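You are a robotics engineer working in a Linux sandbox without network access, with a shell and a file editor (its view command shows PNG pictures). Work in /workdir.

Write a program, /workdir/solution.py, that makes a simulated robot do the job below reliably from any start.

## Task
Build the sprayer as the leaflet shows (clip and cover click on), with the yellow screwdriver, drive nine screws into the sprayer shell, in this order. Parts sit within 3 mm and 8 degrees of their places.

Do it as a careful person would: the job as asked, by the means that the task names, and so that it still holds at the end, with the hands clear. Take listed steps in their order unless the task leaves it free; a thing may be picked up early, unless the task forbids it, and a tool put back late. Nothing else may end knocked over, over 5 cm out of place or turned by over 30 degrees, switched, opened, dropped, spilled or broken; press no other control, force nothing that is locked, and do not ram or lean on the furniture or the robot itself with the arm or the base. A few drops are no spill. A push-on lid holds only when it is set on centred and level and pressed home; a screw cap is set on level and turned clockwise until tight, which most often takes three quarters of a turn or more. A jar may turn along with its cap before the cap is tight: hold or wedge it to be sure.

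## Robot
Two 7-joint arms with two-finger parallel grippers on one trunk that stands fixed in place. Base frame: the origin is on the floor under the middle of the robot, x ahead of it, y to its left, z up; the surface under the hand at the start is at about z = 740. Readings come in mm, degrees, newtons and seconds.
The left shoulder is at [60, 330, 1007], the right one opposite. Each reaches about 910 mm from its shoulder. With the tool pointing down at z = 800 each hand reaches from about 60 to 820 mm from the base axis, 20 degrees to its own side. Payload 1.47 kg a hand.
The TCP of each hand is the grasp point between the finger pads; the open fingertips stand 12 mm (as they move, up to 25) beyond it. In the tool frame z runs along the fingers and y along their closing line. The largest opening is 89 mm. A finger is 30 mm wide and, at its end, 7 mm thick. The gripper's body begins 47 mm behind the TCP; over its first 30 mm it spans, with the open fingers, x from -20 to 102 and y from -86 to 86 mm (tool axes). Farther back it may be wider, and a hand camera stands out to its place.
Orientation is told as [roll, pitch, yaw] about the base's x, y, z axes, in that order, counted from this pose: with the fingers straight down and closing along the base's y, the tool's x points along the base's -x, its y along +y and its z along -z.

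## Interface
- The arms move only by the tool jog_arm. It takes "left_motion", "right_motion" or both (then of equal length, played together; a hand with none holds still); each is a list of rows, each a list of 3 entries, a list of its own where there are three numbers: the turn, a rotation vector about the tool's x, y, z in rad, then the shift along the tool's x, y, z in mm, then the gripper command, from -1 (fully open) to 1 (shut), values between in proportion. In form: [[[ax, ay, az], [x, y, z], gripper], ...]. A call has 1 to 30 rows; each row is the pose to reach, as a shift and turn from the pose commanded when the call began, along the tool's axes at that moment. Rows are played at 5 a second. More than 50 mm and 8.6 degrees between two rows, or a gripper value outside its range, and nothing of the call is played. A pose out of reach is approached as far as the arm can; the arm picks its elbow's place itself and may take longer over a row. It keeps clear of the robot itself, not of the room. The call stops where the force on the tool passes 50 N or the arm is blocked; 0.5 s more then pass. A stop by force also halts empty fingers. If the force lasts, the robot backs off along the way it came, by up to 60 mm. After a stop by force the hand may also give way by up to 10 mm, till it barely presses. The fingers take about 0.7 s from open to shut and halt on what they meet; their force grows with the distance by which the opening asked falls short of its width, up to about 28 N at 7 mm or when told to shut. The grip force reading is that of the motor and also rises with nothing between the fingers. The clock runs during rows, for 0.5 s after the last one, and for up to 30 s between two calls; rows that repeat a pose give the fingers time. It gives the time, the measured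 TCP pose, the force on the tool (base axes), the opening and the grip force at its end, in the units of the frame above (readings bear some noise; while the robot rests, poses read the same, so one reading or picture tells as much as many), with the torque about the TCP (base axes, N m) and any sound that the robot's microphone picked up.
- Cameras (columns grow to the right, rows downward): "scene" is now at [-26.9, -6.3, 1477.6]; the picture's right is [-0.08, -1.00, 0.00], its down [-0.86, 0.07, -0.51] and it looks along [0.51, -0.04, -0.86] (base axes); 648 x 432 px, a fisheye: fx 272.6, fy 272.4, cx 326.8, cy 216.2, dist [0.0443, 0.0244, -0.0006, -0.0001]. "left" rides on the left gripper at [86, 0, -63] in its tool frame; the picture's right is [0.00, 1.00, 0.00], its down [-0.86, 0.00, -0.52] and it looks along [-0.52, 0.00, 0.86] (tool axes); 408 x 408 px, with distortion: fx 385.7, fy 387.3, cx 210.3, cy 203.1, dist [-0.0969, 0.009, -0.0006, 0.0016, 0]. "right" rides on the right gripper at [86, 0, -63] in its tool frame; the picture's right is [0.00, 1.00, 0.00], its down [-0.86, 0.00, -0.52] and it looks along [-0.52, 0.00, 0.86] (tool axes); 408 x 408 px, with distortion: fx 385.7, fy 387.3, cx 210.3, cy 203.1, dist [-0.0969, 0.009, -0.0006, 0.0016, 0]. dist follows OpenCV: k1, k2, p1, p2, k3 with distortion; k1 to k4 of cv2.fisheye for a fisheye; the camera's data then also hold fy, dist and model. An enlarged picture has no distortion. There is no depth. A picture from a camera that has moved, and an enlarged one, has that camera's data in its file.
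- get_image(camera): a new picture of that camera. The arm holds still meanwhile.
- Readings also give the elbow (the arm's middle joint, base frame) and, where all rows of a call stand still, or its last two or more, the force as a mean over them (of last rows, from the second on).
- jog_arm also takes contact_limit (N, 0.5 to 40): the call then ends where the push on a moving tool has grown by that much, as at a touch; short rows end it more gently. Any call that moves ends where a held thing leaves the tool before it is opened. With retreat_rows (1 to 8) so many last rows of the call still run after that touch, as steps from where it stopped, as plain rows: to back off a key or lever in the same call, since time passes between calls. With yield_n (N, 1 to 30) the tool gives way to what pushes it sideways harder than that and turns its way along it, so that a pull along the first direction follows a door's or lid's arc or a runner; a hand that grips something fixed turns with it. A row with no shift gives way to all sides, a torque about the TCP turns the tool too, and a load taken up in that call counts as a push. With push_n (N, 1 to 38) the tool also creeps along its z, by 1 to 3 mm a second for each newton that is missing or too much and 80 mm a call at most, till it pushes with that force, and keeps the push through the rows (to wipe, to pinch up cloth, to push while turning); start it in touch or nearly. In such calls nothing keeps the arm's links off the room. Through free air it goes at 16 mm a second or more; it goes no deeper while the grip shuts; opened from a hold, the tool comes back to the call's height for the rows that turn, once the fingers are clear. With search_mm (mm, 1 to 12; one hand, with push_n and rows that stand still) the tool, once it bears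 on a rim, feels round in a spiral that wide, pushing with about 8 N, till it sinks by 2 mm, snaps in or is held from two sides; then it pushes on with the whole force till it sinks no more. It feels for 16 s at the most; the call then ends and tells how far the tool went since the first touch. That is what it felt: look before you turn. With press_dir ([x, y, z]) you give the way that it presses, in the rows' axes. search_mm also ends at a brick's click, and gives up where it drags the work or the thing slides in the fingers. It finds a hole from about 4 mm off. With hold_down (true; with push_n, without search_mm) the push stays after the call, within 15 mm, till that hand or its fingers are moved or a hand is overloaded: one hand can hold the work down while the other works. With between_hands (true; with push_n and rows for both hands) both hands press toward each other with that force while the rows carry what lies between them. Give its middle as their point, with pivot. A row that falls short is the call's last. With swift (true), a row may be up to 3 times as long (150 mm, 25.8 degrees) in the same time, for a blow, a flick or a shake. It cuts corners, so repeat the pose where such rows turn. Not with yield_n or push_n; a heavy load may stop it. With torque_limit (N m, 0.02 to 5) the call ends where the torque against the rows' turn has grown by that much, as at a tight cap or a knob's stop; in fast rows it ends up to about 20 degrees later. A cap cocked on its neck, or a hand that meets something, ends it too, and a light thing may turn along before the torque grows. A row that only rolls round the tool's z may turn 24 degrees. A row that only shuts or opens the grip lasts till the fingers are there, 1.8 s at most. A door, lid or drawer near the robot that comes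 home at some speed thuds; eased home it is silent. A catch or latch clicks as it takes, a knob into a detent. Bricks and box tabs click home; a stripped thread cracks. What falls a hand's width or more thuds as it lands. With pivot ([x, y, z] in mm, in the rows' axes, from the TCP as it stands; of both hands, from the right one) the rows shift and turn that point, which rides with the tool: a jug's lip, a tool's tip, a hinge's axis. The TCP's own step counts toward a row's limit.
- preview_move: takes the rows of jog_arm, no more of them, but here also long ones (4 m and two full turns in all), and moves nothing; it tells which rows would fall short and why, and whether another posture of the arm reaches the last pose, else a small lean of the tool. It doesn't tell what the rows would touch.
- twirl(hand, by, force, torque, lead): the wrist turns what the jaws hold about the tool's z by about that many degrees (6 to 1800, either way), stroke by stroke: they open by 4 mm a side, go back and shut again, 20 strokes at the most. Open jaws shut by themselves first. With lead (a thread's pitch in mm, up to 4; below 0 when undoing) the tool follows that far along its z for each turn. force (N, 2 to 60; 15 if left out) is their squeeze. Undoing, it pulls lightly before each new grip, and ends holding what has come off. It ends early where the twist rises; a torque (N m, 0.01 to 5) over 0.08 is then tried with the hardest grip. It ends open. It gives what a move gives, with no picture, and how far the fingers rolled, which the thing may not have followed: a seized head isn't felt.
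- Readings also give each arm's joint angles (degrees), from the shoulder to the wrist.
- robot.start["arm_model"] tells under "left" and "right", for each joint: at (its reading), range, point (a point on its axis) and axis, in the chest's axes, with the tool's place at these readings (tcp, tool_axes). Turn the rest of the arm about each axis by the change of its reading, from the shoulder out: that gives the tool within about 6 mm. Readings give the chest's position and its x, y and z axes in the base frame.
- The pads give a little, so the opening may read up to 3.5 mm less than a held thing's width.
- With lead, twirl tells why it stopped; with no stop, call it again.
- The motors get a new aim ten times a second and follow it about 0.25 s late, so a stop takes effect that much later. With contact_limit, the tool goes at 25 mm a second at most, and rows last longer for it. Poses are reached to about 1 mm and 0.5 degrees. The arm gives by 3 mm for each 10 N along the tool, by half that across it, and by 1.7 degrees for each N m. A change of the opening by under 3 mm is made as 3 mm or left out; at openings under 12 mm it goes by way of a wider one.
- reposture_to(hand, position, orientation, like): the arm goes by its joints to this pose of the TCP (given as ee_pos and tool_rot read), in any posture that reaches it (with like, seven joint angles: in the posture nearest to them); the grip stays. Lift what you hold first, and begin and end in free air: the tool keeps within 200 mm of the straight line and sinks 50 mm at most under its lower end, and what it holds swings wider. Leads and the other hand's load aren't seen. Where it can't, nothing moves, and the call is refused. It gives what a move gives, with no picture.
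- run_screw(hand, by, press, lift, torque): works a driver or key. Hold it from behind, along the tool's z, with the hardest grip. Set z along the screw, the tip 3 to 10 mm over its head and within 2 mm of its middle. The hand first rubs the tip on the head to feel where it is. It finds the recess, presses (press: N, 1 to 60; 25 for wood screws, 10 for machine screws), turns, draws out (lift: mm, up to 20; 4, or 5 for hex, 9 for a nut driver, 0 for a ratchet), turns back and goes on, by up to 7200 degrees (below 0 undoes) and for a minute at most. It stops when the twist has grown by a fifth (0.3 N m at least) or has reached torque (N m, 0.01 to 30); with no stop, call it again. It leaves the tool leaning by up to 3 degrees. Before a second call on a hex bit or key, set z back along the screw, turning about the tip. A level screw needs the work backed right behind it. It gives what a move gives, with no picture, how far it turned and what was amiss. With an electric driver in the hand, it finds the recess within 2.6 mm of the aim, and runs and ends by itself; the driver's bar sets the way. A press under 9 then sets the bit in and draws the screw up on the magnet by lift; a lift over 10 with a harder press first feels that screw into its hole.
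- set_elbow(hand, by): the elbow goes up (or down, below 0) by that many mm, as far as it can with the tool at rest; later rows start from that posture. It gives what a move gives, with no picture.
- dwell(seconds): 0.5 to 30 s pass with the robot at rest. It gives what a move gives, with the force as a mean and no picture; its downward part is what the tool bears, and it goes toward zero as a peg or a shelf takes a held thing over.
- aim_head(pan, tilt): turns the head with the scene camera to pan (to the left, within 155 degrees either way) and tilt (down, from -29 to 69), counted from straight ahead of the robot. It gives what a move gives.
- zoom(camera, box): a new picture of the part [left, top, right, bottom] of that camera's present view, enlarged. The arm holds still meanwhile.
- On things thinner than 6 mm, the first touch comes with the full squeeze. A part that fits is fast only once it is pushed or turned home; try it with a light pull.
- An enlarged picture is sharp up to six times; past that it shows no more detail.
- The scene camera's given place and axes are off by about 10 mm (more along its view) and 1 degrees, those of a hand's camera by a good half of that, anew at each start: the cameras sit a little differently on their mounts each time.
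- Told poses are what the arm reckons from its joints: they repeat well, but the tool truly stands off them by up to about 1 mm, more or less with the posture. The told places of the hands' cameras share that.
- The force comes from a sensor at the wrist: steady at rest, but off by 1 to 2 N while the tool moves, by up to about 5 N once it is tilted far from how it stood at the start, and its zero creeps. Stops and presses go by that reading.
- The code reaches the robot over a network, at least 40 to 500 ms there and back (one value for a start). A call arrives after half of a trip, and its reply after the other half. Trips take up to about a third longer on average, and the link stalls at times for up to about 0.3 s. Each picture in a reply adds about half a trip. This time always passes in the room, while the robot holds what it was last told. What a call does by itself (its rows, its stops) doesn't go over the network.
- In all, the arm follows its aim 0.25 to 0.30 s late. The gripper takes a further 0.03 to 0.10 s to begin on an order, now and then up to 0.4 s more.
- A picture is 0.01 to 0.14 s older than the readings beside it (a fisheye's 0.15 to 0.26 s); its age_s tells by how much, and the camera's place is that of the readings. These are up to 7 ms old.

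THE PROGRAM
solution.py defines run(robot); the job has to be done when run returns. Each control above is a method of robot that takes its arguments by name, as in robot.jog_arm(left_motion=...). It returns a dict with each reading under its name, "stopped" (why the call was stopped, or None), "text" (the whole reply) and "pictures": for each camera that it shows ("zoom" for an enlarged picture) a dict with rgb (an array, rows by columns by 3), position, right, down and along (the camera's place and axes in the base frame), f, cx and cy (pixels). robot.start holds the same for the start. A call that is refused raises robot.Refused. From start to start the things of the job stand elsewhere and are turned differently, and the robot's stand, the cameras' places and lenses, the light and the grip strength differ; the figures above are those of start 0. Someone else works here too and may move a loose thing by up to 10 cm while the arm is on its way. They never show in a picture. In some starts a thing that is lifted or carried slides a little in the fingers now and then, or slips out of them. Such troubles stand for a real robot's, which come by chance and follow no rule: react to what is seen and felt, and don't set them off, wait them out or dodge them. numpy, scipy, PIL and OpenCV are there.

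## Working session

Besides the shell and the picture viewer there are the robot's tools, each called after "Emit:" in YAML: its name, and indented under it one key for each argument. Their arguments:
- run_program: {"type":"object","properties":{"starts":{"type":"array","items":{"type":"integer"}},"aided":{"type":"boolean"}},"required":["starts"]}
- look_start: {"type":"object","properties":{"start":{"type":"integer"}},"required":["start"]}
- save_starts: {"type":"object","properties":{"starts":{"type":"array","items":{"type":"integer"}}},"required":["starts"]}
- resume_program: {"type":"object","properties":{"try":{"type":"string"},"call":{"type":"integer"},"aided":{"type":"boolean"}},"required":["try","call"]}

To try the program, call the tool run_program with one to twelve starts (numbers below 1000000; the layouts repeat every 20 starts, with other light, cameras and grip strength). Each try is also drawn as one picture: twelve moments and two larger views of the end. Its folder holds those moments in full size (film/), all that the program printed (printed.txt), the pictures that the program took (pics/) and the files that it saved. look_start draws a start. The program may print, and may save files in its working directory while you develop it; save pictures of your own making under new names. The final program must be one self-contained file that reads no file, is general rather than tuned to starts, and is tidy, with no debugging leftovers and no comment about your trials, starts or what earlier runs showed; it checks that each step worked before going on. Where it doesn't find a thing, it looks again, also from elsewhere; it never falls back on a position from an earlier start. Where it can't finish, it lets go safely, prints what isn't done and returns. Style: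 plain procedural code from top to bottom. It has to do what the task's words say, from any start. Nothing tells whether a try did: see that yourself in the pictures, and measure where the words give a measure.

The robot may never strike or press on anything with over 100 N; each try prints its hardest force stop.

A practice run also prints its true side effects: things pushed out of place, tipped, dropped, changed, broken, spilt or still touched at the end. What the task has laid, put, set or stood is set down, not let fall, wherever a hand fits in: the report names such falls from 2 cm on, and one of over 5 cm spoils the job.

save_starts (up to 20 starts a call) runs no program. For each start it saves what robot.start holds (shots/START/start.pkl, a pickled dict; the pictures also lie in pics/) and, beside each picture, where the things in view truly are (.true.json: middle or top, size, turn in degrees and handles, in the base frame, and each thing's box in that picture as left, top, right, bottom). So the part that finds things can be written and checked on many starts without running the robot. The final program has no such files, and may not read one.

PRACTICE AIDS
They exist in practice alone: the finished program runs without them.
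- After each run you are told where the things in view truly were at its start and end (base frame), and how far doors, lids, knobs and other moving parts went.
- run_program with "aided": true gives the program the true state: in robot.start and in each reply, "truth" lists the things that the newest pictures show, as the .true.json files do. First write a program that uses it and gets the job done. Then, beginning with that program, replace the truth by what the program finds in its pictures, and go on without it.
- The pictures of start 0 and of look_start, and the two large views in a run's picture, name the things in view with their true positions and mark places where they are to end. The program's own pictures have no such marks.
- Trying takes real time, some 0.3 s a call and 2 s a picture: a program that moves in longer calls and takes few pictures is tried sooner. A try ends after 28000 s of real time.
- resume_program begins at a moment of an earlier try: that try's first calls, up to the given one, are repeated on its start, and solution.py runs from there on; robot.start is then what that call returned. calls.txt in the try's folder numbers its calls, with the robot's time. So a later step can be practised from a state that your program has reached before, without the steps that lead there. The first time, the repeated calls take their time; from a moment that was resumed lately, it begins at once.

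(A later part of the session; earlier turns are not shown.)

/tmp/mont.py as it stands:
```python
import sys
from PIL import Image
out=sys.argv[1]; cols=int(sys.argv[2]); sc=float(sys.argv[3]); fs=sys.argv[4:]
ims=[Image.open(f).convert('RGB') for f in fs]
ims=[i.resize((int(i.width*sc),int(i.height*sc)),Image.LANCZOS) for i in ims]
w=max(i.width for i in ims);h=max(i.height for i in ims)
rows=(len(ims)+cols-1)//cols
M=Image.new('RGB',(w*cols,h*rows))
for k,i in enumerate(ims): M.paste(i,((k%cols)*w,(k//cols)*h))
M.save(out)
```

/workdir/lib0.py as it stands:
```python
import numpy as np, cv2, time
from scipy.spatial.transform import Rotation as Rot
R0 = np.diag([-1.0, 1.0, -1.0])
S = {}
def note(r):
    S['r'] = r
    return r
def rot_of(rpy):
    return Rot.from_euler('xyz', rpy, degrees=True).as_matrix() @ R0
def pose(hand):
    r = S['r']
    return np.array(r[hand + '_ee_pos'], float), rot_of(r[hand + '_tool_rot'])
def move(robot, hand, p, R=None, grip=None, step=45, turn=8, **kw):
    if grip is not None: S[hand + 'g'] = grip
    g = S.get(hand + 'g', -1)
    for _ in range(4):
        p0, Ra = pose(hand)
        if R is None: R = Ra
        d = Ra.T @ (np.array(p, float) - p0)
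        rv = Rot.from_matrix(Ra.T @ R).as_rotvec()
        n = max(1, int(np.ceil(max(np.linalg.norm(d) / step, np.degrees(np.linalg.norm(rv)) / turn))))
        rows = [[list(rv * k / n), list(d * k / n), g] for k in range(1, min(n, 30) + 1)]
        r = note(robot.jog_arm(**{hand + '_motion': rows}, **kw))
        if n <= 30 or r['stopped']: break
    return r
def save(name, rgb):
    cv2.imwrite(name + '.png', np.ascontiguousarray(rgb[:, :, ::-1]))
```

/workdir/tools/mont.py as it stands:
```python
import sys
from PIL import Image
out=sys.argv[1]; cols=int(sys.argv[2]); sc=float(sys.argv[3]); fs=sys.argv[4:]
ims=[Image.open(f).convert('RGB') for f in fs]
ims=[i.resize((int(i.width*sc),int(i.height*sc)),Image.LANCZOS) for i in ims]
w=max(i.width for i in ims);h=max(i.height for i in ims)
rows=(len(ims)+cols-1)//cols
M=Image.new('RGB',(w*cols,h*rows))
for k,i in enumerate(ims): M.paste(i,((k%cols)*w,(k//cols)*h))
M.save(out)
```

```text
[{'name': 'pump motor', 'centre': [640.0, 192.0, 760.0], 'size': [24.0, 24.0, 31.0], 'yaw': -104.0, 'tilt': 90, 'foot_top_z': [748.0, 772.0]}, {'name': 'pump head', 'centre': [695.0, 105.0, 756.0], 'size': [28.0, 26.0, 26.0], 'yaw': -31.0, 'tilt': 14, 'foot_top_z': [740.0, 772.0]}, {'name': 'green circuit board', 'centre': [641.0, 56.0, 763.0], 'size': [34.0, 6.0, 30.0], 'yaw': -89.0, 'tilt': 0, 'foot_top_z': [748.0, 778.0]}, {'name': 'line filter', 'centre': [573.0, 191.0, 758.0], 'size': [20.0, 20.0, 30.0], 'yaw': -104.0, 'tilt': 90, 'foot_top_z': [748.0, 768.0]}, {'name': 'brass jet', 'centre': [574.0, 120.0, 755.0], 'size': [14.0, 14.0, 44.0], 'yaw': 92.0, 'tilt': 90, 'foot_top_z': [748.0, 762.0]}, {'name': 'blue lamp board', 'centre': [576.0, 51.0, 761.0], 'size': [2.0, 32.0, 26.0], 'yaw': -89.0, 'tilt': 0, 'foot_top_z': [748.0, 774.0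]}, {'name': 'red contact', 'centre': [526.0, 144.0, 762.0], 'size': [16.0, 5.0, 28.0], 'yaw': -89.0, 'tilt': 0, 'foot_top_z': [748.0, 776.0]}, {'name': 'black contact', 'centre': [476.0, 143.0, 762.0], 'size': [16.0, 5.0, 28.0], 'yaw': -89.0, 'tilt': 0, 'foot_top_z': [748.0, 776.0]}, {'name': 'sprayer cell', 'centre': [499.0, 199.0, 757.0], 'size': [18.0, 18.0, 65.0], 'yaw': -89.0, 'tilt': 90, 'foot_top_z': [748.0, 766.0]}, {'name': 'teal micro switch', 'centre': [394.0, -132.0, 750.0], 'size': [20.0, 6.0, 21.0], 'yaw': -39.0, 'tilt': 0, 'foot_top_z': [740.0, 761.0]}, {'name': 'orange motor clip', 'centre': [388.0, -248.0, 746.0], 'size': [12.0, 32.0, 17.0], 'yaw': 128.0, 'tilt': 90, 'foot_top_z': [740.0, 752.0]}, {'name': 'sprayer cover', 'centre': [546.0, -547.0, 753.0], 'size': [222.0, 185.0, 27.0], 'yaw': -126.0, 'tilt': 0, 'foot_top_z': [740.0, 767.0]}, {'name': 'yellow screwdriver', 'centre': [472.0, -351.0, 763.0], 'size': [34.0, 34.0, 182.0], 'yaw': -49.0, 'tilt': 94, 'foot_top_z': [739.0, 787.0]}, {'name': 'sprayer shell', 'centre': [553.0, -200.0, 771.0], 'size': [222.0, 185.0, 41.0], 'yaw': -90.0, 'tilt': 0, 'foot_top_z': [751.0, 792.0]}]

start 4: the program ran to its end; ended at 7 s after 7 calls; force stops 0; side effects: none; picture: runs/004_start4/film.png
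truly, at the start (base frame, mm): pump motor middle [595.0, 175.0, 760.0], turned -102.0 degrees; pump head middle [402.0, 109.0, 759.0], turned 88.0 degrees; green circuit board middle [559.0, 43.0, 763.0], turned -105.0 degrees; line filter middle [530.0, 191.0, 758.0], turned -102.0 degrees; brass jet middle [512.0, 123.0, 755.0], turned 75.0 degrees; blue lamp board middle [495.0, 56.0, 761.0], turned -105.0 degrees; red contact middle [472.0, 159.0, 762.0], turned -105.0 degrees; black contact middle [424.0, 172.0, 762.0], turned -105.0 degrees; sprayer cell middle [461.0, 220.0, 757.0], turned -105.0 degrees; orange motor clip middle [360.0, -56.0, 746.0], turned -6.0 degrees; sprayer cover middle [461.0, -555.0, 753.0], turned -119.0 degrees; yellow screwdriver middle [369.0, -208.0, 763.0], turned -99.0 degrees; sprayer shell middle [503.0, -200.0, 771.0], turned -90.0 degrees; grey parts board middle [503.0, 128.0, 749.0], turned -105.0 degrees
truly, at the end (base frame, mm): pump motor middle [595.0, 175.0, 760.0], turned -102.0 degrees; pump head middle [402.0, 109.0, 759.0], turned 88.0 degrees; green circuit board middle [559.0, 43.0, 763.0], turned -105.0 degrees; line filter middle [530.0, 191.0, 758.0], turned -102.0 degrees; brass jet middle [512.0, 123.0, 755.0], turned 75.0 degrees; blue lamp board middle [495.0, 56.0, 761.0], turned -105.0 degrees; red contact middle [472.0, 159.0, 762.0], turned -105.0 degrees; black contact middle [424.0, 172.0, 762.0], turned -105.0 degrees; sprayer cell middle [461.0, 220.0, 757.0], turned -105.0 degrees; teal micro switch middle [316.0, -151.0, 750.0], turned 54.0 degrees; orange motor clip middle [360.0, -56.0, 746.0], turned -6.0 degrees; sprayer cover middle [461.0, -555.0, 753.0], turned -119.0 degrees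; yellow screwdriver middle [369.0, -208.0, 763.0], turned -99.0 degrees; sprayer shell middle [503.0, -200.0, 771.0], turned -90.0 degrees
[{'name': 'pump motor', 'centre': [595.0, 175.0, 760.0], 'size': [24.0, 24.0, 31.0], 'yaw': -102.0, 'tilt': 90, 'foot_top_z': [748.0, 772.0]}, {'name': 'pump head', 'centre': [402.0, 109.0, 759.0], 'size': [28.0, 26.0, 26.0], 'yaw': 88.0, 'tilt': 0, 'foot_top_z': [746.0, 772.0]}, {'name': 'green circuit board', 'centre': [559.0, 43.0, 763.0], 'size': [34.0, 6.0, 30.0], 'yaw': -105.0, 'tilt': 0, 'foot_top_z': [748.0, 778.0]}, {'name': 'line filter', 'centre': [530.0, 191.0, 758.0], 'size': [20.0, 20.0, 30.0], 'yaw': -102.0, 'tilt': 90, 'foot_top_z': [748.0, 768.0]}, {'name': 'brass jet', 'centre': [512.0, 123.0, 755.0], 'size': [14.0, 14.0, 44.0], 'yaw': 75.0, 'tilt': 90, 'foot_top_z': [748.0, 762.0]}, {'name': 'blue lamp board', 'centre': [495.0, 56.0, 761.0], 'size': [2.0, 32.0, 26.0], 'yaw': -105.0, 'tilt': 0, 'foot_top_z': [748.0, 774.0]}, {'name': 'red contact', 'centre': [472.0, 159.0, 762.0], 'size': [16.0, 5.0, 28.0], 'yaw': -105.0, 'tilt': 0, 'foot_top_z': [748.0, 776.0]}, {'name': 'black contact', 'centre': [424.0, 172.0, 762.0], 'size': [16.0, 5.0, 28.0], 'yaw': -105.0, 'tilt': 0, 'foot_top_z': [748.0, 776.0]}, {'name': 'sprayer cell', 'centre': [461.0, 220.0, 757.0], 'size': [18.0, 18.0, 65.0], 'yaw': -105.0, 'tilt': 90, 'foot_top_z': [748.0, 766.0]}, {'name': 'orange motor clip', 'centre': [360.0, -56.0, 746.0], 'size': [12.0, 32.0, 17.0], 'yaw': -6.0, 'tilt': 90, 'foot_top_z': [740.0, 752.0]}, {'name': 'sprayer cover', 'centre': [461.0, -555.0, 753.0], 'size': [222.0, 185.0, 27.0], 'yaw': -119.0, 'tilt': 0, 'foot_top_z': [740.0, 767.0]}, {'name': 'yellow screwdriver', 'centre': [369.0, -208.0, 763.0], 'size': [34.0, 34.0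, 182.0], 'yaw': -99.0, 'tilt': 94, 'foot_top_z': [740.0, 786.0]}, {'name': 'sprayer shell', 'centre': [503.0, -200.0, 771.0], 'size': [222.0, 185.0, 41.0], 'yaw': -90.0, 'tilt': 0, 'foot_top_z': [751.0, 792.0]}]

start 7: the program ran to its end; ended at 12 s after 7 calls; force stops 0; side effects: none; picture: runs/004_start7/film.png
truly, at the start (base frame, mm): pump motor middle [625.0, 248.0, 760.0], turned -112.0 degrees; pump head middle [702.0, -37.0, 753.0], turned 45.0 degrees; green circuit board middle [595.0, 116.0, 763.0], turned -102.0 degrees; line filter middle [559.0, 262.0, 758.0], turned -112.0 degrees; brass jet middle [545.0, 192.0, 755.0], turned 79.0 degrees; blue lamp board middle [531.0, 125.0, 761.0], turned -102.0 degrees; red contact middle [503.0, 227.0, 762.0], turned -102.0 degrees; black contact middle [454.0, 237.0, 762.0], turned -102.0 degrees; sprayer cell middle [488.0, 287.0, 757.0], turned -102.0 degrees; teal micro switch middle [590.0, 243.0, 756.0], turned 79.0 degrees; orange motor clip middle [699.0, 65.0, 746.0], turned 28.0 degrees; sprayer cover middle [528.0, -515.0, 753.0], turned -41.0 degrees; yellow screwdriver middle [712.0, -224.0, 757.0], turned 170.0 degrees; sprayer shell middle [553.0, -100.0, 771.0], turned -90.0 degrees; grey parts board middle [535.0, 197.0, 749.0], turned -102.0 degrees
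truly, at the end (base frame, mm): pump motor middle [625.0, 248.0, 760.0], turned -112.0 degrees; pump head middle [702.0, -37.0, 753.0], turned 45.0 degrees; green circuit board middle [595.0, 116.0, 763.0], turned -102.0 degrees; line filter middle [559.0, 262.0, 758.0], turned -112.0 degrees; brass jet middle [545.0, 192.0, 755.0], turned 79.0 degrees; blue lamp board middle [531.0, 125.0, 761.0], turned -102.0 degrees; red contact middle [503.0, 227.0, 762.0], turned -102.0 degrees; black contact middle [454.0, 237.0, 762.0], turned -102.0 degrees; sprayer cell middle [488.0, 287.0, 757.0], turned -102.0 degrees; teal micro switch middle [590.0, 243.0, 756.0], turned 79.0 degrees; orange motor clip middle [699.0, 65.0, 746.0], turned 28.0 degrees; sprayer cover middle [528.0, -515.0, 753.0], turned -41.0 degrees; yellow screwdriver middle [712.0, -224.0, 757.0], turned 170.0 degrees; sprayer shell middle [553.0, -100.0, 771.0], turned -90.0 degrees
[{'name': 'pump motor', 'centre': [625.0, 248.0, 760.0], 'size': [24.0, 24.0, 31.0], 'yaw': -112.0, 'tilt': 90, 'foot_top_z': [748.0, 772.0]}, {'name': 'pump head', 'centre': [702.0, -37.0, 753.0], 'size': [28.0, 26.0, 26.0], 'yaw': 45.0, 'tilt': 0, 'foot_top_z': [740.0, 766.0]}, {'name': 'green circuit board', 'centre': [595.0, 116.0, 763.0], 'size': [34.0, 6.0, 30.0], 'yaw': -102.0, 'tilt': 0, 'foot_top_z': [748.0, 778.0]}, {'name': 'line filter', 'centre': [559.0, 262.0, 758.0], 'size': [20.0, 20.0, 30.0], 'yaw': -112.0, 'tilt': 90, 'foot_top_z': [748.0, 768.0]}, {'name': 'brass jet', 'centre': [545.0, 192.0, 755.0], 'size': [14.0, 14.0, 44.0], 'yaw': 79.0, 'tilt': 90, 'foot_top_z': [748.0, 762.0]}, {'name': 'blue lamp board', 'centre': [531.0, 125.0, 761.0], 'size': [2.0, 32.0, 26.0], 'yaw': -102.0, 'tilt': 0, 'foot_top_z':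 [748.0, 774.0]}, {'name': 'red contact', 'centre': [503.0, 227.0, 762.0], 'size': [16.0, 5.0, 28.0], 'yaw': -102.0, 'tilt': 0, 'foot_top_z': [748.0, 776.0]}, {'name': 'black contact', 'centre': [454.0, 237.0, 762.0], 'size': [16.0, 5.0, 28.0], 'yaw': -102.0, 'tilt': 0, 'foot_top_z': [748.0, 776.0]}, {'name': 'sprayer cell', 'centre': [488.0, 287.0, 757.0], 'size': [18.0, 18.0, 65.0], 'yaw': -102.0, 'tilt': 90, 'foot_top_z': [748.0, 766.0]}, {'name': 'teal micro switch', 'centre': [590.0, 243.0, 756.0], 'size': [20.0, 6.0, 21.0], 'yaw': 79.0, 'tilt': 0, 'foot_top_z': [746.0, 767.0]}, {'name': 'orange motor clip', 'centre': [699.0, 65.0, 746.0], 'size': [12.0, 32.0, 17.0], 'yaw': 28.0, 'tilt': 90, 'foot_top_z': [740.0, 752.0]}, {'name': 'sprayer cover', 'centre': [528.0, -515.0, 753.0], 'size': [222.0, 185.0, 27.0], 'yaw': -41.0, 'tilt': 0, 'foot_top_z': [740.0, 767.0]}, {'name': 'yellow screwdriver', 'centre': [712.0, -224.0, 757.0], 'size': [34.0, 34.0, 182.0], 'yaw': 170.0, 'tilt': 90, 'foot_top_z': [740.0, 774.0]}, {'name': 'sprayer shell', 'centre': [553.0, -100.0, 771.0], 'size': [222.0, 185.0, 41.0], 'yaw': -90.0, 'tilt': 0, 'foot_top_z': [751.0, 792.0]}]

start 9: the program ran to its end; ended at 7 s after 7 calls; force stops 0; side effects: none; picture: runs/004_start9/film.png
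truly, at the start (base frame, mm): pump motor middle [493.0, 348.0, 760.0], turned -97.0 degrees; pump head middle [366.0, 0.0, 753.0], turned -64.0 degrees; green circuit board middle [499.0, 212.0, 763.0], turned -86.0 degrees; line filter middle [426.0, 343.0, 758.0], turned -97.0 degrees; brass jet middle [430.0, 273.0, 755.0], turned 94.0 degrees; sprayer cell middle [351.0, 349.0, 757.0], turned -86.0 degrees; teal micro switch middle [648.0, 247.0, 750.0], turned -145.0 degrees; orange motor clip middle [339.0, 432.0, 746.0], turned -60.0 degrees; sprayer cover middle [439.0, -255.0, 753.0], turned -178.0 degrees; yellow screwdriver middle [674.0, -54.0, 757.0], turned -23.0 degrees; sprayer shell middle [503.0, 0.0, 771.0], turned -90.0 degrees; grey parts board middle [419.0, 275.0, 749.0], turned -86.0 degrees
truly, at the end (base frame, mm): pump motor middle [493.0, 348.0, 760.0], turned -97.0 degrees; pump head middle [366.0, 0.0, 753.0], turned -64.0 degrees; green circuit board middle [499.0, 212.0, 763.0], turned -86.0 degrees; line filter middle [426.0, 343.0, 758.0], turned -97.0 degrees; brass jet middle [430.0, 273.0, 755.0], turned 94.0 degrees; blue lamp board middle [434.0, 204.0, 761.0], turned -86.0 degrees; sprayer cell middle [351.0, 349.0, 757.0], turned -86.0 degrees; teal micro switch middle [648.0, 247.0, 750.0], turned -145.0 degrees; orange motor clip middle [339.0, 432.0, 746.0], turned -60.0 degrees; sprayer cover middle [439.0, -255.0, 753.0], turned -178.0 degrees; yellow screwdriver middle [674.0, -54.0, 757.0], turned -23.0 degrees; sprayer shell middle [503.0, 0.0, 771.0], turned -90.0 degrees; grey parts board middle [419.0, 275.0, 749.0], turned -86.0 degrees
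[{'name': 'pump motor', 'centre': [493.0, 348.0, 760.0], 'size': [24.0, 24.0, 31.0], 'yaw': -97.0, 'tilt': 90, 'foot_top_z': [748.0, 772.0]}, {'name': 'pump head', 'centre': [366.0, 0.0, 753.0], 'size': [28.0, 26.0, 26.0], 'yaw': -64.0, 'tilt': 0, 'foot_top_z': [740.0, 766.0]}, {'name': 'green circuit board', 'centre': [499.0, 212.0, 763.0], 'size': [34.0, 6.0, 30.0], 'yaw': -86.0, 'tilt': 0, 'foot_top_z': [748.0, 778.0]}, {'name': 'line filter', 'centre': [426.0, 343.0, 758.0], 'size': [20.0, 20.0, 30.0], 'yaw': -97.0, 'tilt': 90, 'foot_top_z': [748.0, 768.0]}, {'name': 'brass jet', 'centre': [430.0, 273.0, 755.0], 'size': [14.0, 14.0, 44.0], 'yaw': 94.0, 'tilt': 90, 'foot_top_z': [748.0, 762.0]}, {'name': 'sprayer cell', 'centre': [351.0, 349.0, 757.0], 'size': [18.0, 18.0, 65.0], 'yaw': -86.0, 'tilt': 90, 'foot_top_z': [748.0, 766.0]}, {'name': 'teal micro switch', 'centre': [648.0, 247.0, 750.0], 'size': [20.0, 6.0, 21.0], 'yaw': -145.0, 'tilt': 0, 'foot_top_z': [740.0, 761.0]}, {'name': 'orange motor clip', 'centre': [339.0, 432.0, 746.0], 'size': [12.0, 32.0, 17.0], 'yaw': -60.0, 'tilt': 90, 'foot_top_z': [740.0, 752.0]}, {'name': 'sprayer cover', 'centre': [439.0, -255.0, 753.0], 'size': [222.0, 185.0, 27.0], 'yaw': -178.0, 'tilt': 0, 'foot_top_z': [740.0, 767.0]}, {'name': 'yellow screwdriver', 'centre': [674.0, -54.0, 757.0], 'size': [34.0, 34.0, 182.0], 'yaw': -23.0, 'tilt': 90, 'foot_top_z': [740.0, 774.0]}, {'name': 'sprayer shell', 'centre': [503.0, 0.0, 771.0], 'size': [222.0, 185.0, 41.0], 'yaw': -90.0, 'tilt': 0, 'foot_top_z': [751.0, 792.0]}, {'name': 'grey parts board', 'centre': [419.0, 275.0, 749.0], 'size': [220.0, 225.0, 18.0], 'yaw': -86.0, 'tilt': 0, 'foot_top_z': [740.0, 758.0]}]

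start 12: the program ran to its end; ended at 8 s after 7 calls; force stops 0; side effects: none; picture: runs/004_start12/film.png
truly, at the start (base frame, mm): pump motor middle [545.0, 270.0, 760.0], turned -98.0 degrees; pump head middle [367.0, 337.0, 756.0], turned 50.0 degrees; green circuit board middle [537.0, 134.0, 763.0], turned -93.0 degrees; line filter middle [478.0, 273.0, 758.0], turned -98.0 degrees; brass jet middle [475.0, 202.0, 755.0], turned 87.0 degrees; blue lamp board middle [471.0, 133.0, 761.0], turned -93.0 degrees; red contact middle [428.0, 229.0, 762.0], turned -93.0 degrees; black contact middle [378.0, 232.0, 762.0], turned -93.0 degrees; sprayer cell middle [405.0, 287.0, 757.0], turned -93.0 degrees; teal micro switch middle [569.0, 213.0, 756.0], turned 112.0 degrees; sprayer cover middle [475.0, -418.0, 753.0], turned -104.0 degrees; yellow screwdriver middle [713.0, -312.0, 757.0], turned 129.0 degrees; sprayer shell middle [503.0, -100.0, 771.0], turned -90.0 degrees; grey parts board middle [465.0, 206.0, 749.0], turned -93.0 degrees; leaflet middle [801.0, 5.0, 873.0], turned -98.0 degrees
truly, at the end (base frame, mm): pump motor middle [545.0, 270.0, 760.0], turned -98.0 degrees; pump head middle [367.0, 337.0, 756.0], turned 50.0 degrees; green circuit board middle [537.0, 134.0, 763.0], turned -93.0 degrees; line filter middle [478.0, 273.0, 758.0], turned -98.0 degrees; brass jet middle [475.0, 202.0, 755.0], turned 87.0 degrees; blue lamp board middle [471.0, 133.0, 761.0], turned -93.0 degrees; red contact middle [428.0, 229.0, 762.0], turned -93.0 degrees; black contact middle [378.0, 232.0, 762.0], turned -93.0 degrees; sprayer cell middle [405.0, 287.0, 757.0], turned -93.0 degrees; teal micro switch middle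 [569.0, 213.0, 756.0], turned 112.0 degrees; orange motor clip middle [331.0, 18.0, 746.0], turned 43.0 degrees; sprayer cover middle [475.0, -418.0, 753.0], turned -104.0 degrees; yellow screwdriver middle [713.0, -312.0, 757.0], turned 129.0 degrees; sprayer shell middle [503.0, -100.0, 771.0], turned -90.0 degrees
[{'name': 'pump motor', 'centre': [545.0, 270.0, 760.0], 'size': [24.0, 24.0, 31.0], 'yaw': -98.0, 'tilt': 90, 'foot_top_z': [748.0, 772.0]}, {'name': 'pump head', 'centre': [367.0, 337.0, 756.0], 'size': [28.0, 26.0, 26.0], 'yaw': 50.0, 'tilt': 11, 'foot_top_z': [740.0, 772.0]}, {'name': 'green circuit board', 'centre': [537.0, 134.0, 763.0], 'size': [34.0, 6.0, 30.0], 'yaw': -93.0, 'tilt': 0, 'foot_top_z': [748.0, 778.0]}, {'name': 'line filter', 'centre': [478.0, 273.0, 758.0], 'size': [20.0, 20.0, 30.0], 'yaw': -98.0, 'tilt': 90, 'foot_top_z': [748.0, 768.0]}, {'name': 'brass jet', 'centre': [475.0, 202.0, 755.0], 'size': [14.0, 14.0, 44.0], 'yaw': 87.0, 'tilt': 90, 'foot_top_z': [748.0, 762.0]}, {'name': 'blue lamp board', 'centre': [471.0, 133.0, 761.0], 'size': [2.0, 32.0, 26.0], 'yaw': -93.0, 'tilt': 0, 'foot_top_z': [748.0, 774.0]}, {'name': 'red contact', 'centre': [428.0, 229.0, 762.0], 'size': [16.0, 5.0, 28.0], 'yaw': -93.0, 'tilt': 0, 'foot_top_z': [748.0, 776.0]}, {'name': 'black contact', 'centre': [378.0, 232.0, 762.0], 'size': [16.0, 5.0, 28.0], 'yaw': -93.0, 'tilt': 0, 'foot_top_z': [748.0, 776.0]}, {'name': 'sprayer cell', 'centre': [405.0, 287.0, 757.0], 'size': [18.0, 18.0, 65.0], 'yaw': -93.0, 'tilt': 90, 'foot_top_z': [748.0, 766.0]}, {'name': 'teal micro switch', 'centre': [569.0, 213.0, 756.0], 'size': [20.0, 6.0, 21.0], 'yaw': 112.0, 'tilt': 0, 'foot_top_z': [746.0, 767.0]}, {'name': 'sprayer cover', 'centre': [475.0, -418.0, 753.0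], 'size': [222.0, 185.0, 27.0], 'yaw': -104.0, 'tilt': 0, 'foot_top_z': [740.0, 767.0]}, {'name': 'yellow screwdriver', 'centre': [713.0, -312.0, 757.0], 'size': [34.0, 34.0, 182.0], 'yaw': 129.0, 'tilt': 90, 'foot_top_z': [740.0, 774.0]}, {'name': 'sprayer shell', 'centre': [503.0, -100.0, 771.0], 'size': [222.0, 185.0, 41.0], 'yaw': -90.0, 'tilt': 0, 'foot_top_z': [751.0, 792.0]}]

start 14: the program ran to its end; ended at 8 s after 7 calls; force stops 0; side effects: none; picture: runs/004_start14/film.png
truly, at the start (base frame, mm): pump motor middle [648.0, 293.0, 760.0], turned -100.0 degrees; pump head middle [401.0, 280.0, 753.0], turned 36.0 degrees; green circuit board middle [646.0, 157.0, 763.0], turned -90.0 degrees; line filter middle [581.0, 293.0, 758.0], turned -100.0 degrees; brass jet middle [581.0, 222.0, 755.0], turned 91.0 degrees; blue lamp board middle [581.0, 153.0, 761.0], turned -90.0 degrees; red contact middle [533.0, 247.0, 762.0], turned -90.0 degrees; black contact middle [483.0, 247.0, 762.0], turned -90.0 degrees; sprayer cell middle [507.0, 303.0, 757.0], turned -90.0 degrees; teal micro switch middle [560.0, 356.0, 743.0], turned -169.0 degrees; orange motor clip middle [712.0, 279.0, 746.0], turned -35.0 degrees; sprayer cover middle [528.0, -335.0, 753.0], turned -90.0 degrees; yellow screwdriver middle [375.0, 18.0, 757.0], turned 161.0 degrees; sprayer shell middle [603.0, -50.0, 771.0], turned -90.0 degrees; grey parts board middle [571.0, 225.0, 749.0], turned -90.0 degrees
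truly, at the end (base frame, mm): pump motor middle [648.0, 293.0, 760.0], turned -100.0 degrees; pump head middle [401.0, 280.0, 753.0], turned 36.0 degrees; green circuit board middle [646.0, 157.0, 763.0], turned -90.0 degrees; line filter middle [581.0, 293.0, 758.0], turned -100.0 degrees; brass jet middle [581.0, 222.0, 755.0], turned 91.0 degrees; blue lamp board middle [581.0, 153.0, 761.0], turned -90.0 degrees; red contact middle [533.0, 247.0, 762.0], turned -90.0 degrees; black contact middle [483.0, 247.0, 762.0], turned -90.0 degrees; sprayer cell middle [507.0, 303.0, 757.0], turned -90.0 degrees; teal micro switch middle [560.0, 356.0, 743.0], turned -169.0 degrees; orange motor clip middle [712.0, 279.0, 746.0], turned -35.0 degrees; sprayer cover middle [528.0, -335.0, 753.0], turned -90.0 degrees; yellow screwdriver middle [375.0, 18.0, 757.0], turned 161.0 degrees; sprayer shell middle [603.0, -50.0, 771.0], turned -90.0 degrees
[{'name': 'pump motor', 'centre': [648.0, 293.0, 760.0], 'size': [24.0, 24.0, 31.0], 'yaw': -100.0, 'tilt': 90, 'foot_top_z': [748.0, 772.0]}, {'name': 'pump head', 'centre': [401.0, 280.0, 753.0], 'size': [28.0, 26.0, 26.0], 'yaw': 36.0, 'tilt': 0, 'foot_top_z': [740.0, 766.0]}, {'name': 'green circuit board', 'centre': [646.0, 157.0, 763.0], 'size': [34.0, 6.0, 30.0], 'yaw': -90.0, 'tilt': 0, 'foot_top_z': [748.0, 778.0]}, {'name': 'line filter', 'centre': [581.0, 293.0, 758.0], 'size': [20.0, 20.0, 30.0], 'yaw': -100.0, 'tilt': 90, 'foot_top_z': [748.0, 768.0]}, {'name': 'brass jet', 'centre': [581.0, 222.0, 755.0], 'size': [14.0, 14.0, 44.0], 'yaw': 91.0, 'tilt': 90, 'foot_top_z': [748.0, 762.0]}, {'name': 'blue lamp board', 'centre': [581.0, 153.0, 761.0], 'size': [2.0, 32.0, 26.0], 'yaw': -90.0, 'tilt': 0, 'foot_top_z':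 [748.0, 774.0]}, {'name': 'red contact', 'centre': [533.0, 247.0, 762.0], 'size': [16.0, 5.0, 28.0], 'yaw': -90.0, 'tilt': 0, 'foot_top_z': [748.0, 776.0]}, {'name': 'black contact', 'centre': [483.0, 247.0, 762.0], 'size': [16.0, 5.0, 28.0], 'yaw': -90.0, 'tilt': 0, 'foot_top_z': [748.0, 776.0]}, {'name': 'sprayer cell', 'centre': [507.0, 303.0, 757.0], 'size': [18.0, 18.0, 65.0], 'yaw': -90.0, 'tilt': 90, 'foot_top_z': [748.0, 766.0]}, {'name': 'teal micro switch', 'centre': [560.0, 356.0, 743.0], 'size': [20.0, 6.0, 21.0], 'yaw': -169.0, 'tilt': 90, 'foot_top_z': [740.0, 746.0]}, {'name': 'orange motor clip', 'centre': [712.0, 279.0, 746.0], 'size': [12.0, 32.0, 17.0], 'yaw': -35.0, 'tilt': 90, 'foot_top_z': [740.0, 752.0]}, {'name': 'sprayer cover', 'centre': [528.0, -335.0, 753.0], 'size': [222.0, 185.0, 27.0], 'yaw': -90.0, 'tilt': 0, 'foot_top_z': [740.0, 767.0]}, {'name': 'yellow screwdriver', 'centre': [375.0, 18.0, 757.0], 'size': [34.0, 34.0, 182.0], 'yaw': 161.0, 'tilt': 90, 'foot_top_z': [735.0, 779.0]}, {'name': 'sprayer shell', 'centre': [603.0, -50.0, 771.0], 'size': [222.0, 185.0, 41.0], 'yaw': -90.0, 'tilt': 0, 'foot_top_z': [751.0, 792.0]}]

start 17: the program ran to its end; ended at 7 s after 7 calls; force stops 0; side effects: none; picture: runs/004_start17/film.png
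truly, at the start (base frame, mm): pump motor middle [476.0, 293.0, 760.0], turned -103.0 degrees; pump head middle [276.0, -39.0, 753.0], turned -67.0 degrees; green circuit board middle [469.0, 157.0, 763.0], turned -92.0 degrees; line filter middle [409.0, 296.0, 758.0], turned -103.0 degrees; brass jet middle [407.0, 225.0, 755.0], turned 89.0 degrees; sprayer cell middle [336.0, 308.0, 757.0], turned -92.0 degrees; teal micro switch middle [445.0, 231.0, 756.0], turned 105.0 degrees; orange motor clip middle [568.0, 369.0, 746.0], turned 24.0 degrees; sprayer cover middle [378.0, -438.0, 753.0], turned -11.0 degrees; yellow screwdriver middle [589.0, -342.0, 757.0], turned -17.0 degrees; sprayer shell middle [453.0, -50.0, 771.0], turned -90.0 degrees; grey parts board middle [396.0, 228.0, 749.0], turned -92.0 degrees; leaflet middle [736.0, 33.0, 873.0], turned -88.0 degrees; motor stock box middle [763.0, 460.0, 770.0], turned -88.0 degrees; motor stock box middle [758.0, 550.0, 770.0], turned -93.0 degrees
truly, at the end (base frame, mm): pump motor middle [476.0, 293.0, 760.0], turned -103.0 degrees; pump head middle [276.0, -39.0, 753.0], turned -67.0 degrees; green circuit board middle [469.0, 157.0, 763.0], turned -92.0 degrees; line filter middle [409.0, 296.0, 758.0], turned -103.0 degrees; brass jet middle [407.0, 225.0, 755.0], turned 89.0 degrees; blue lamp board middle [404.0, 156.0, 761.0], turned -92.0 degrees; red contact middle [360.0, 251.0, 762.0], turned -92.0 degrees; black contact middle [310.0, 253.0, 762.0], turned -92.0 degrees; sprayer cell middle [336.0, 308.0, 757.0], turned -92.0 degrees; teal micro switch middle [445.0, 231.0, 756.0], turned 105.0 degrees; orange motor clip middle [568.0, 369.0, 746.0], turned 24.0 degrees; sprayer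 cover middle [378.0, -438.0, 753.0], turned -11.0 degrees; yellow screwdriver middle [589.0, -342.0, 757.0], turned -17.0 degrees; sprayer shell middle [453.0, -50.0, 771.0], turned -90.0 degrees
[{'name': 'pump motor', 'centre': [476.0, 293.0, 760.0], 'size': [24.0, 24.0, 31.0], 'yaw': -103.0, 'tilt': 90, 'foot_top_z': [748.0, 772.0]}, {'name': 'pump head', 'centre': [276.0, -39.0, 753.0], 'size': [28.0, 26.0, 26.0], 'yaw': -67.0, 'tilt': 0, 'foot_top_z': [740.0, 766.0]}, {'name': 'green circuit board', 'centre': [469.0, 157.0, 763.0], 'size': [34.0, 6.0, 30.0], 'yaw': -92.0, 'tilt': 0, 'foot_top_z': [748.0, 778.0]}, {'name': 'line filter', 'centre': [409.0, 296.0, 758.0], 'size': [20.0, 20.0, 30.0], 'yaw': -103.0, 'tilt': 90, 'foot_top_z': [748.0, 768.0]}, {'name': 'brass jet', 'centre': [407.0, 225.0, 755.0], 'size': [14.0, 14.0, 44.0], 'yaw': 89.0, 'tilt': 90, 'foot_top_z': [748.0, 762.0]}, {'name': 'sprayer cell', 'centre': [336.0, 308.0, 757.0], 'size': [18.0, 18.0, 65.0], 'yaw': -92.0, 'tilt': 90, 'foot_top_z': [748.0, 766.0]}, {'name': 'teal micro switch', 'centre': [445.0, 231.0, 756.0], 'size': [20.0, 6.0, 21.0], 'yaw': 105.0, 'tilt': 0, 'foot_top_z': [746.0, 767.0]}, {'name': 'orange motor clip', 'centre': [568.0, 369.0, 746.0], 'size': [12.0, 32.0, 17.0], 'yaw': 24.0, 'tilt': 90, 'foot_top_z': [740.0, 752.0]}, {'name': 'sprayer cover', 'centre': [378.0, -438.0, 753.0], 'size': [222.0, 185.0, 27.0], 'yaw': -11.0, 'tilt': 0, 'foot_top_z': [740.0, 767.0]}, {'name': 'yellow screwdriver', 'centre': [589.0, -342.0, 757.0], 'size': [34.0, 34.0, 182.0], 'yaw': -17.0, 'tilt': 90, 'foot_top_z': [740.0, 774.0]}, {'name': 'sprayer shell', 'centre': [453.0, -50.0, 771.0], 'size': [222.0, 185.0, 41.0], 'yaw': -90.0, 'tilt': 0, 'foot_top_z': [751.0, 792.0]}]

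start 19: the program ran to its end; ended at 9 s after 7 calls; force stops 0; side effects: none; picture: runs/004_start19/film.png
truly, at the start (base frame, mm): pump motor middle [610.0, 285.0, 760.0], turned -92.0 degrees; pump head middle [780.0, 76.0, 753.0], turned 72.0 degrees; green circuit board middle [629.0, 151.0, 763.0], turned -81.0 degrees; line filter middle [544.0, 275.0, 758.0], turned -92.0 degrees; brass jet middle [555.0, 205.0, 755.0], turned 100.0 degrees; blue lamp board middle [565.0, 137.0, 761.0], turned -81.0 degrees; red contact middle [503.0, 222.0, 762.0], turned -81.0 degrees; black contact middle [454.0, 214.0, 762.0], turned -81.0 degrees; sprayer cell middle [469.0, 273.0, 757.0], turned -81.0 degrees; teal micro switch middle [678.0, 51.0, 743.0], turned 8.0 degrees; orange motor clip middle [420.0, -31.0, 746.0], turned -33.0 degrees; sprayer cover middle [553.0, -383.0, 753.0], turned 89.0 degrees; yellow screwdriver middle [432.0, -108.0, 760.0], turned 84.0 degrees; sprayer shell middle [603.0, -100.0, 771.0], turned -90.0 degrees; grey parts board middle [544.0, 206.0, 749.0], turned -81.0 degrees
truly, at the end (base frame, mm): pump motor middle [610.0, 285.0, 760.0], turned -92.0 degrees; pump head middle [780.0, 76.0, 753.0], turned 72.0 degrees; green circuit board middle [629.0, 151.0, 763.0], turned -81.0 degrees; line filter middle [544.0, 275.0, 758.0], turned -92.0 degrees; brass jet middle [555.0, 205.0, 755.0], turned 100.0 degrees; blue lamp board middle [565.0, 137.0, 761.0], turned -81.0 degrees; red contact middle [503.0, 222.0, 762.0], turned -81.0 degrees; black contact middle [454.0, 214.0, 762.0], turned -81.0 degrees; sprayer cell middle [469.0, 273.0, 757.0], turned -81.0 degrees; teal micro switch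 middle [678.0, 51.0, 743.0], turned 8.0 degrees; orange motor clip middle [420.0, -31.0, 746.0], turned -33.0 degrees; sprayer cover middle [553.0, -383.0, 753.0], turned 89.0 degrees; yellow screwdriver middle [432.0, -108.0, 760.0], turned 84.0 degrees; sprayer shell middle [603.0, -100.0, 771.0], turned -90.0 degrees
[{'name': 'pump motor', 'centre': [610.0, 285.0, 760.0], 'size': [24.0, 24.0, 31.0], 'yaw': -92.0, 'tilt': 90, 'foot_top_z': [748.0, 772.0]}, {'name': 'pump head', 'centre': [780.0, 76.0, 753.0], 'size': [28.0, 26.0, 26.0], 'yaw': 72.0, 'tilt': 0, 'foot_top_z': [740.0, 766.0]}, {'name': 'green circuit board', 'centre': [629.0, 151.0, 763.0], 'size': [34.0, 6.0, 30.0], 'yaw': -81.0, 'tilt': 0, 'foot_top_z': [748.0, 778.0]}, {'name': 'line filter', 'centre': [544.0, 275.0, 758.0], 'size': [20.0, 20.0, 30.0], 'yaw': -92.0, 'tilt': 90, 'foot_top_z': [748.0, 768.0]}, {'name': 'brass jet', 'centre': [555.0, 205.0, 755.0], 'size': [14.0, 14.0, 44.0], 'yaw': 100.0, 'tilt': 90, 'foot_top_z': [748.0, 762.0]}, {'name': 'blue lamp board', 'centre': [565.0, 137.0, 761.0], 'size': [2.0, 32.0, 26.0], 'yaw': -81.0, 'tilt': 0, 'foot_top_z': [748.0, 774.0]}, {'name': 'red contact', 'centre': [503.0, 222.0, 762.0], 'size': [16.0, 5.0, 28.0], 'yaw': -81.0, 'tilt': 0, 'foot_top_z': [748.0, 776.0]}, {'name': 'black contact', 'centre': [454.0, 214.0, 762.0], 'size': [16.0, 5.0, 28.0], 'yaw': -81.0, 'tilt': 0, 'foot_top_z': [748.0, 776.0]}, {'name': 'sprayer cell', 'centre': [469.0, 273.0, 757.0], 'size': [18.0, 18.0, 65.0], 'yaw': -81.0, 'tilt': 90, 'foot_top_z': [748.0, 766.0]}, {'name': 'teal micro switch', 'centre': [678.0, 51.0, 743.0], 'size': [20.0, 6.0, 21.0], 'yaw': 8.0, 'tilt': 90, 'foot_top_z': [740.0, 746.0]}, {'name': 'orange motor clip', 'centre': [420.0, -31.0, 746.0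], 'size': [12.0, 32.0, 17.0], 'yaw': -33.0, 'tilt': 90, 'foot_top_z': [740.0, 752.0]}, {'name': 'sprayer cover', 'centre': [553.0, -383.0, 753.0], 'size': [222.0, 185.0, 27.0], 'yaw': 89.0, 'tilt': 0, 'foot_top_z': [740.0, 767.0]}, {'name': 'yellow screwdriver', 'centre': [432.0, -108.0, 760.0], 'size': [34.0, 34.0, 182.0], 'yaw': 84.0, 'tilt': 86, 'foot_top_z': [736.0, 784.0]}, {'name': 'sprayer shell', 'centre': [603.0, -100.0, 771.0], 'size': [222.0, 185.0, 41.0], 'yaw': -90.0, 'tilt': 0, 'foot_top_z': [751.0, 792.0]}]
```

```bash
cd /workdir; ls runs/004_start1/pics; python3 tools/mont.py /tmp/m.png 3 1 runs/004_start1/pics/00[678]_zoom.png runs/004_start14/pics/00[678]_zoom.png
```

```text
000_left.json
000_left.png
000_right.json
000_right.png
000_scene.json
000_scene.png
005_scene.json
005_scene.png
006_zoom.json
006_zoom.png
007_zoom.json
007_zoom.png
008_zoom.json
008_zoom.png
```

View /tmp/m.png

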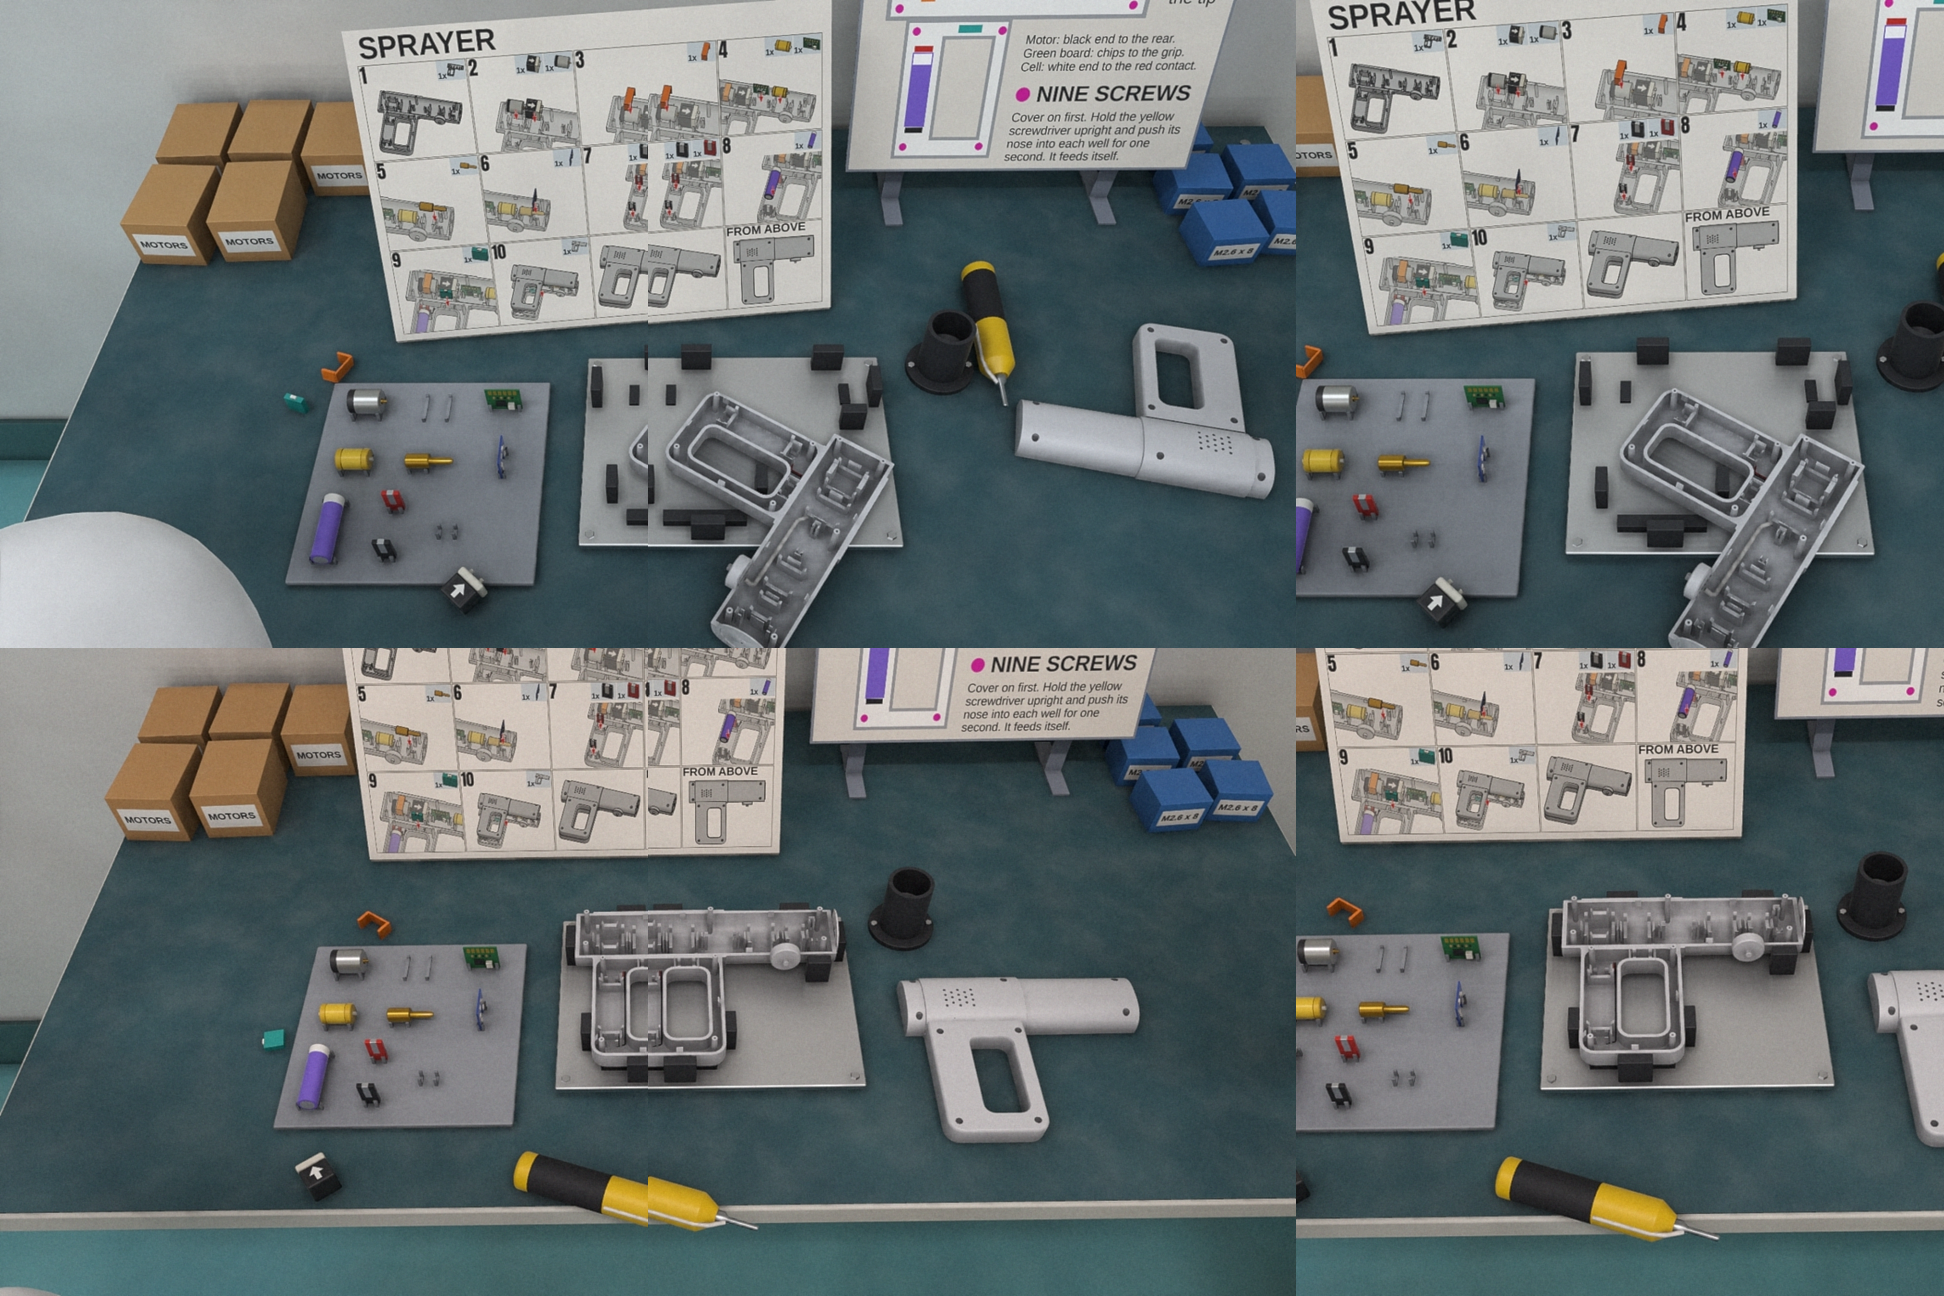

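```bash
cd /workdir; cat >> lib0.py <<'E'
def down(yaw, tilt=0.0):
    return Rot.from_euler('z', yaw, degrees=True).as_matrix() @ Rot.from_euler('y', tilt, degrees=True).as_matrix() @ R0
CAM_P = np.array([86.0, 0, -63]); CAM_R = np.array([[0, 1, 0], [-0.8565, 0, -0.516], [-0.516, 0, 0.8565]]).T
def view(robot, hand, target, dist, yaw, tilt=0.0):
    R = down(yaw, tilt)
    c = np.array(target, float) - dist * (R @ CAM_R[:, 2])
    return move(robot, hand, c - R @ CAM_P, R)
def zoom_at(robot, hand, target, field):
    p, R = pose(hand)
    q = (R @ CAM_R).T @ (np.array(target, float) - p - R @ CAM_P)
    pic = robot.start['pictures'][hand]
    u = pic['cx'] + pic['f'] * q[0] / q[2]; v = pic['cy'] + pic['f'] * q[1] / q[2]
    h = min(204, pic['f'] * field / 2 / q[2])
    u = np.clip(u, h, 408 - h); v = np.clip(v, h, 408 - h)
    return robot.zoom(camera=hand, box=[float(u - h), float(v - h), float(u + h), float(v + h)])
import pickle
LOG = []
def keep(r, tag):
    for c, p in r['pictures'].items():
        LOG.append(dict(tag=tag, cam=c, pic=p, state={k: v for k, v in S['r'].items() if k not in ('pictures', 'text')}))
def dump():
    pickle.dump(LOG, open('log.pkl', 'wb'))
E
cat > /tmp/main.py <<'E'
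def run(robot):
    note(robot.start)
    move(robot, 'left', [350, 450, 1100], R0)
    c = [560, -100, 775]
    for yaw, tilt in [(0, 31), (0, 0), (-45, 10), (-90, 0), (-135, 20), (-180, 10), (30, 0)]:
        r = view(robot, 'right', c, 330, yaw, tilt)
        print(yaw, tilt, r['stopped'], r['right_ee_pos'], r['right_tool_rot'], r['right_joint angles'])
        keep(zoom_at(robot, 'right', c, 1000), f'w{yaw}_{tilt}')
        if yaw in (0, -90, -180):
          for x, y in [(618, -25), (618, -75), (618, -125), (618, -175), (565, -25), (565, -75), (495, -25), (495, -75)]:
            keep(zoom_at(robot, 'right', [x, y, 770], 80), f's{yaw}_{tilt}')
    dump()
E
cat lib0.py /tmp/main.py > solution.py
```

```text
(no output)
```

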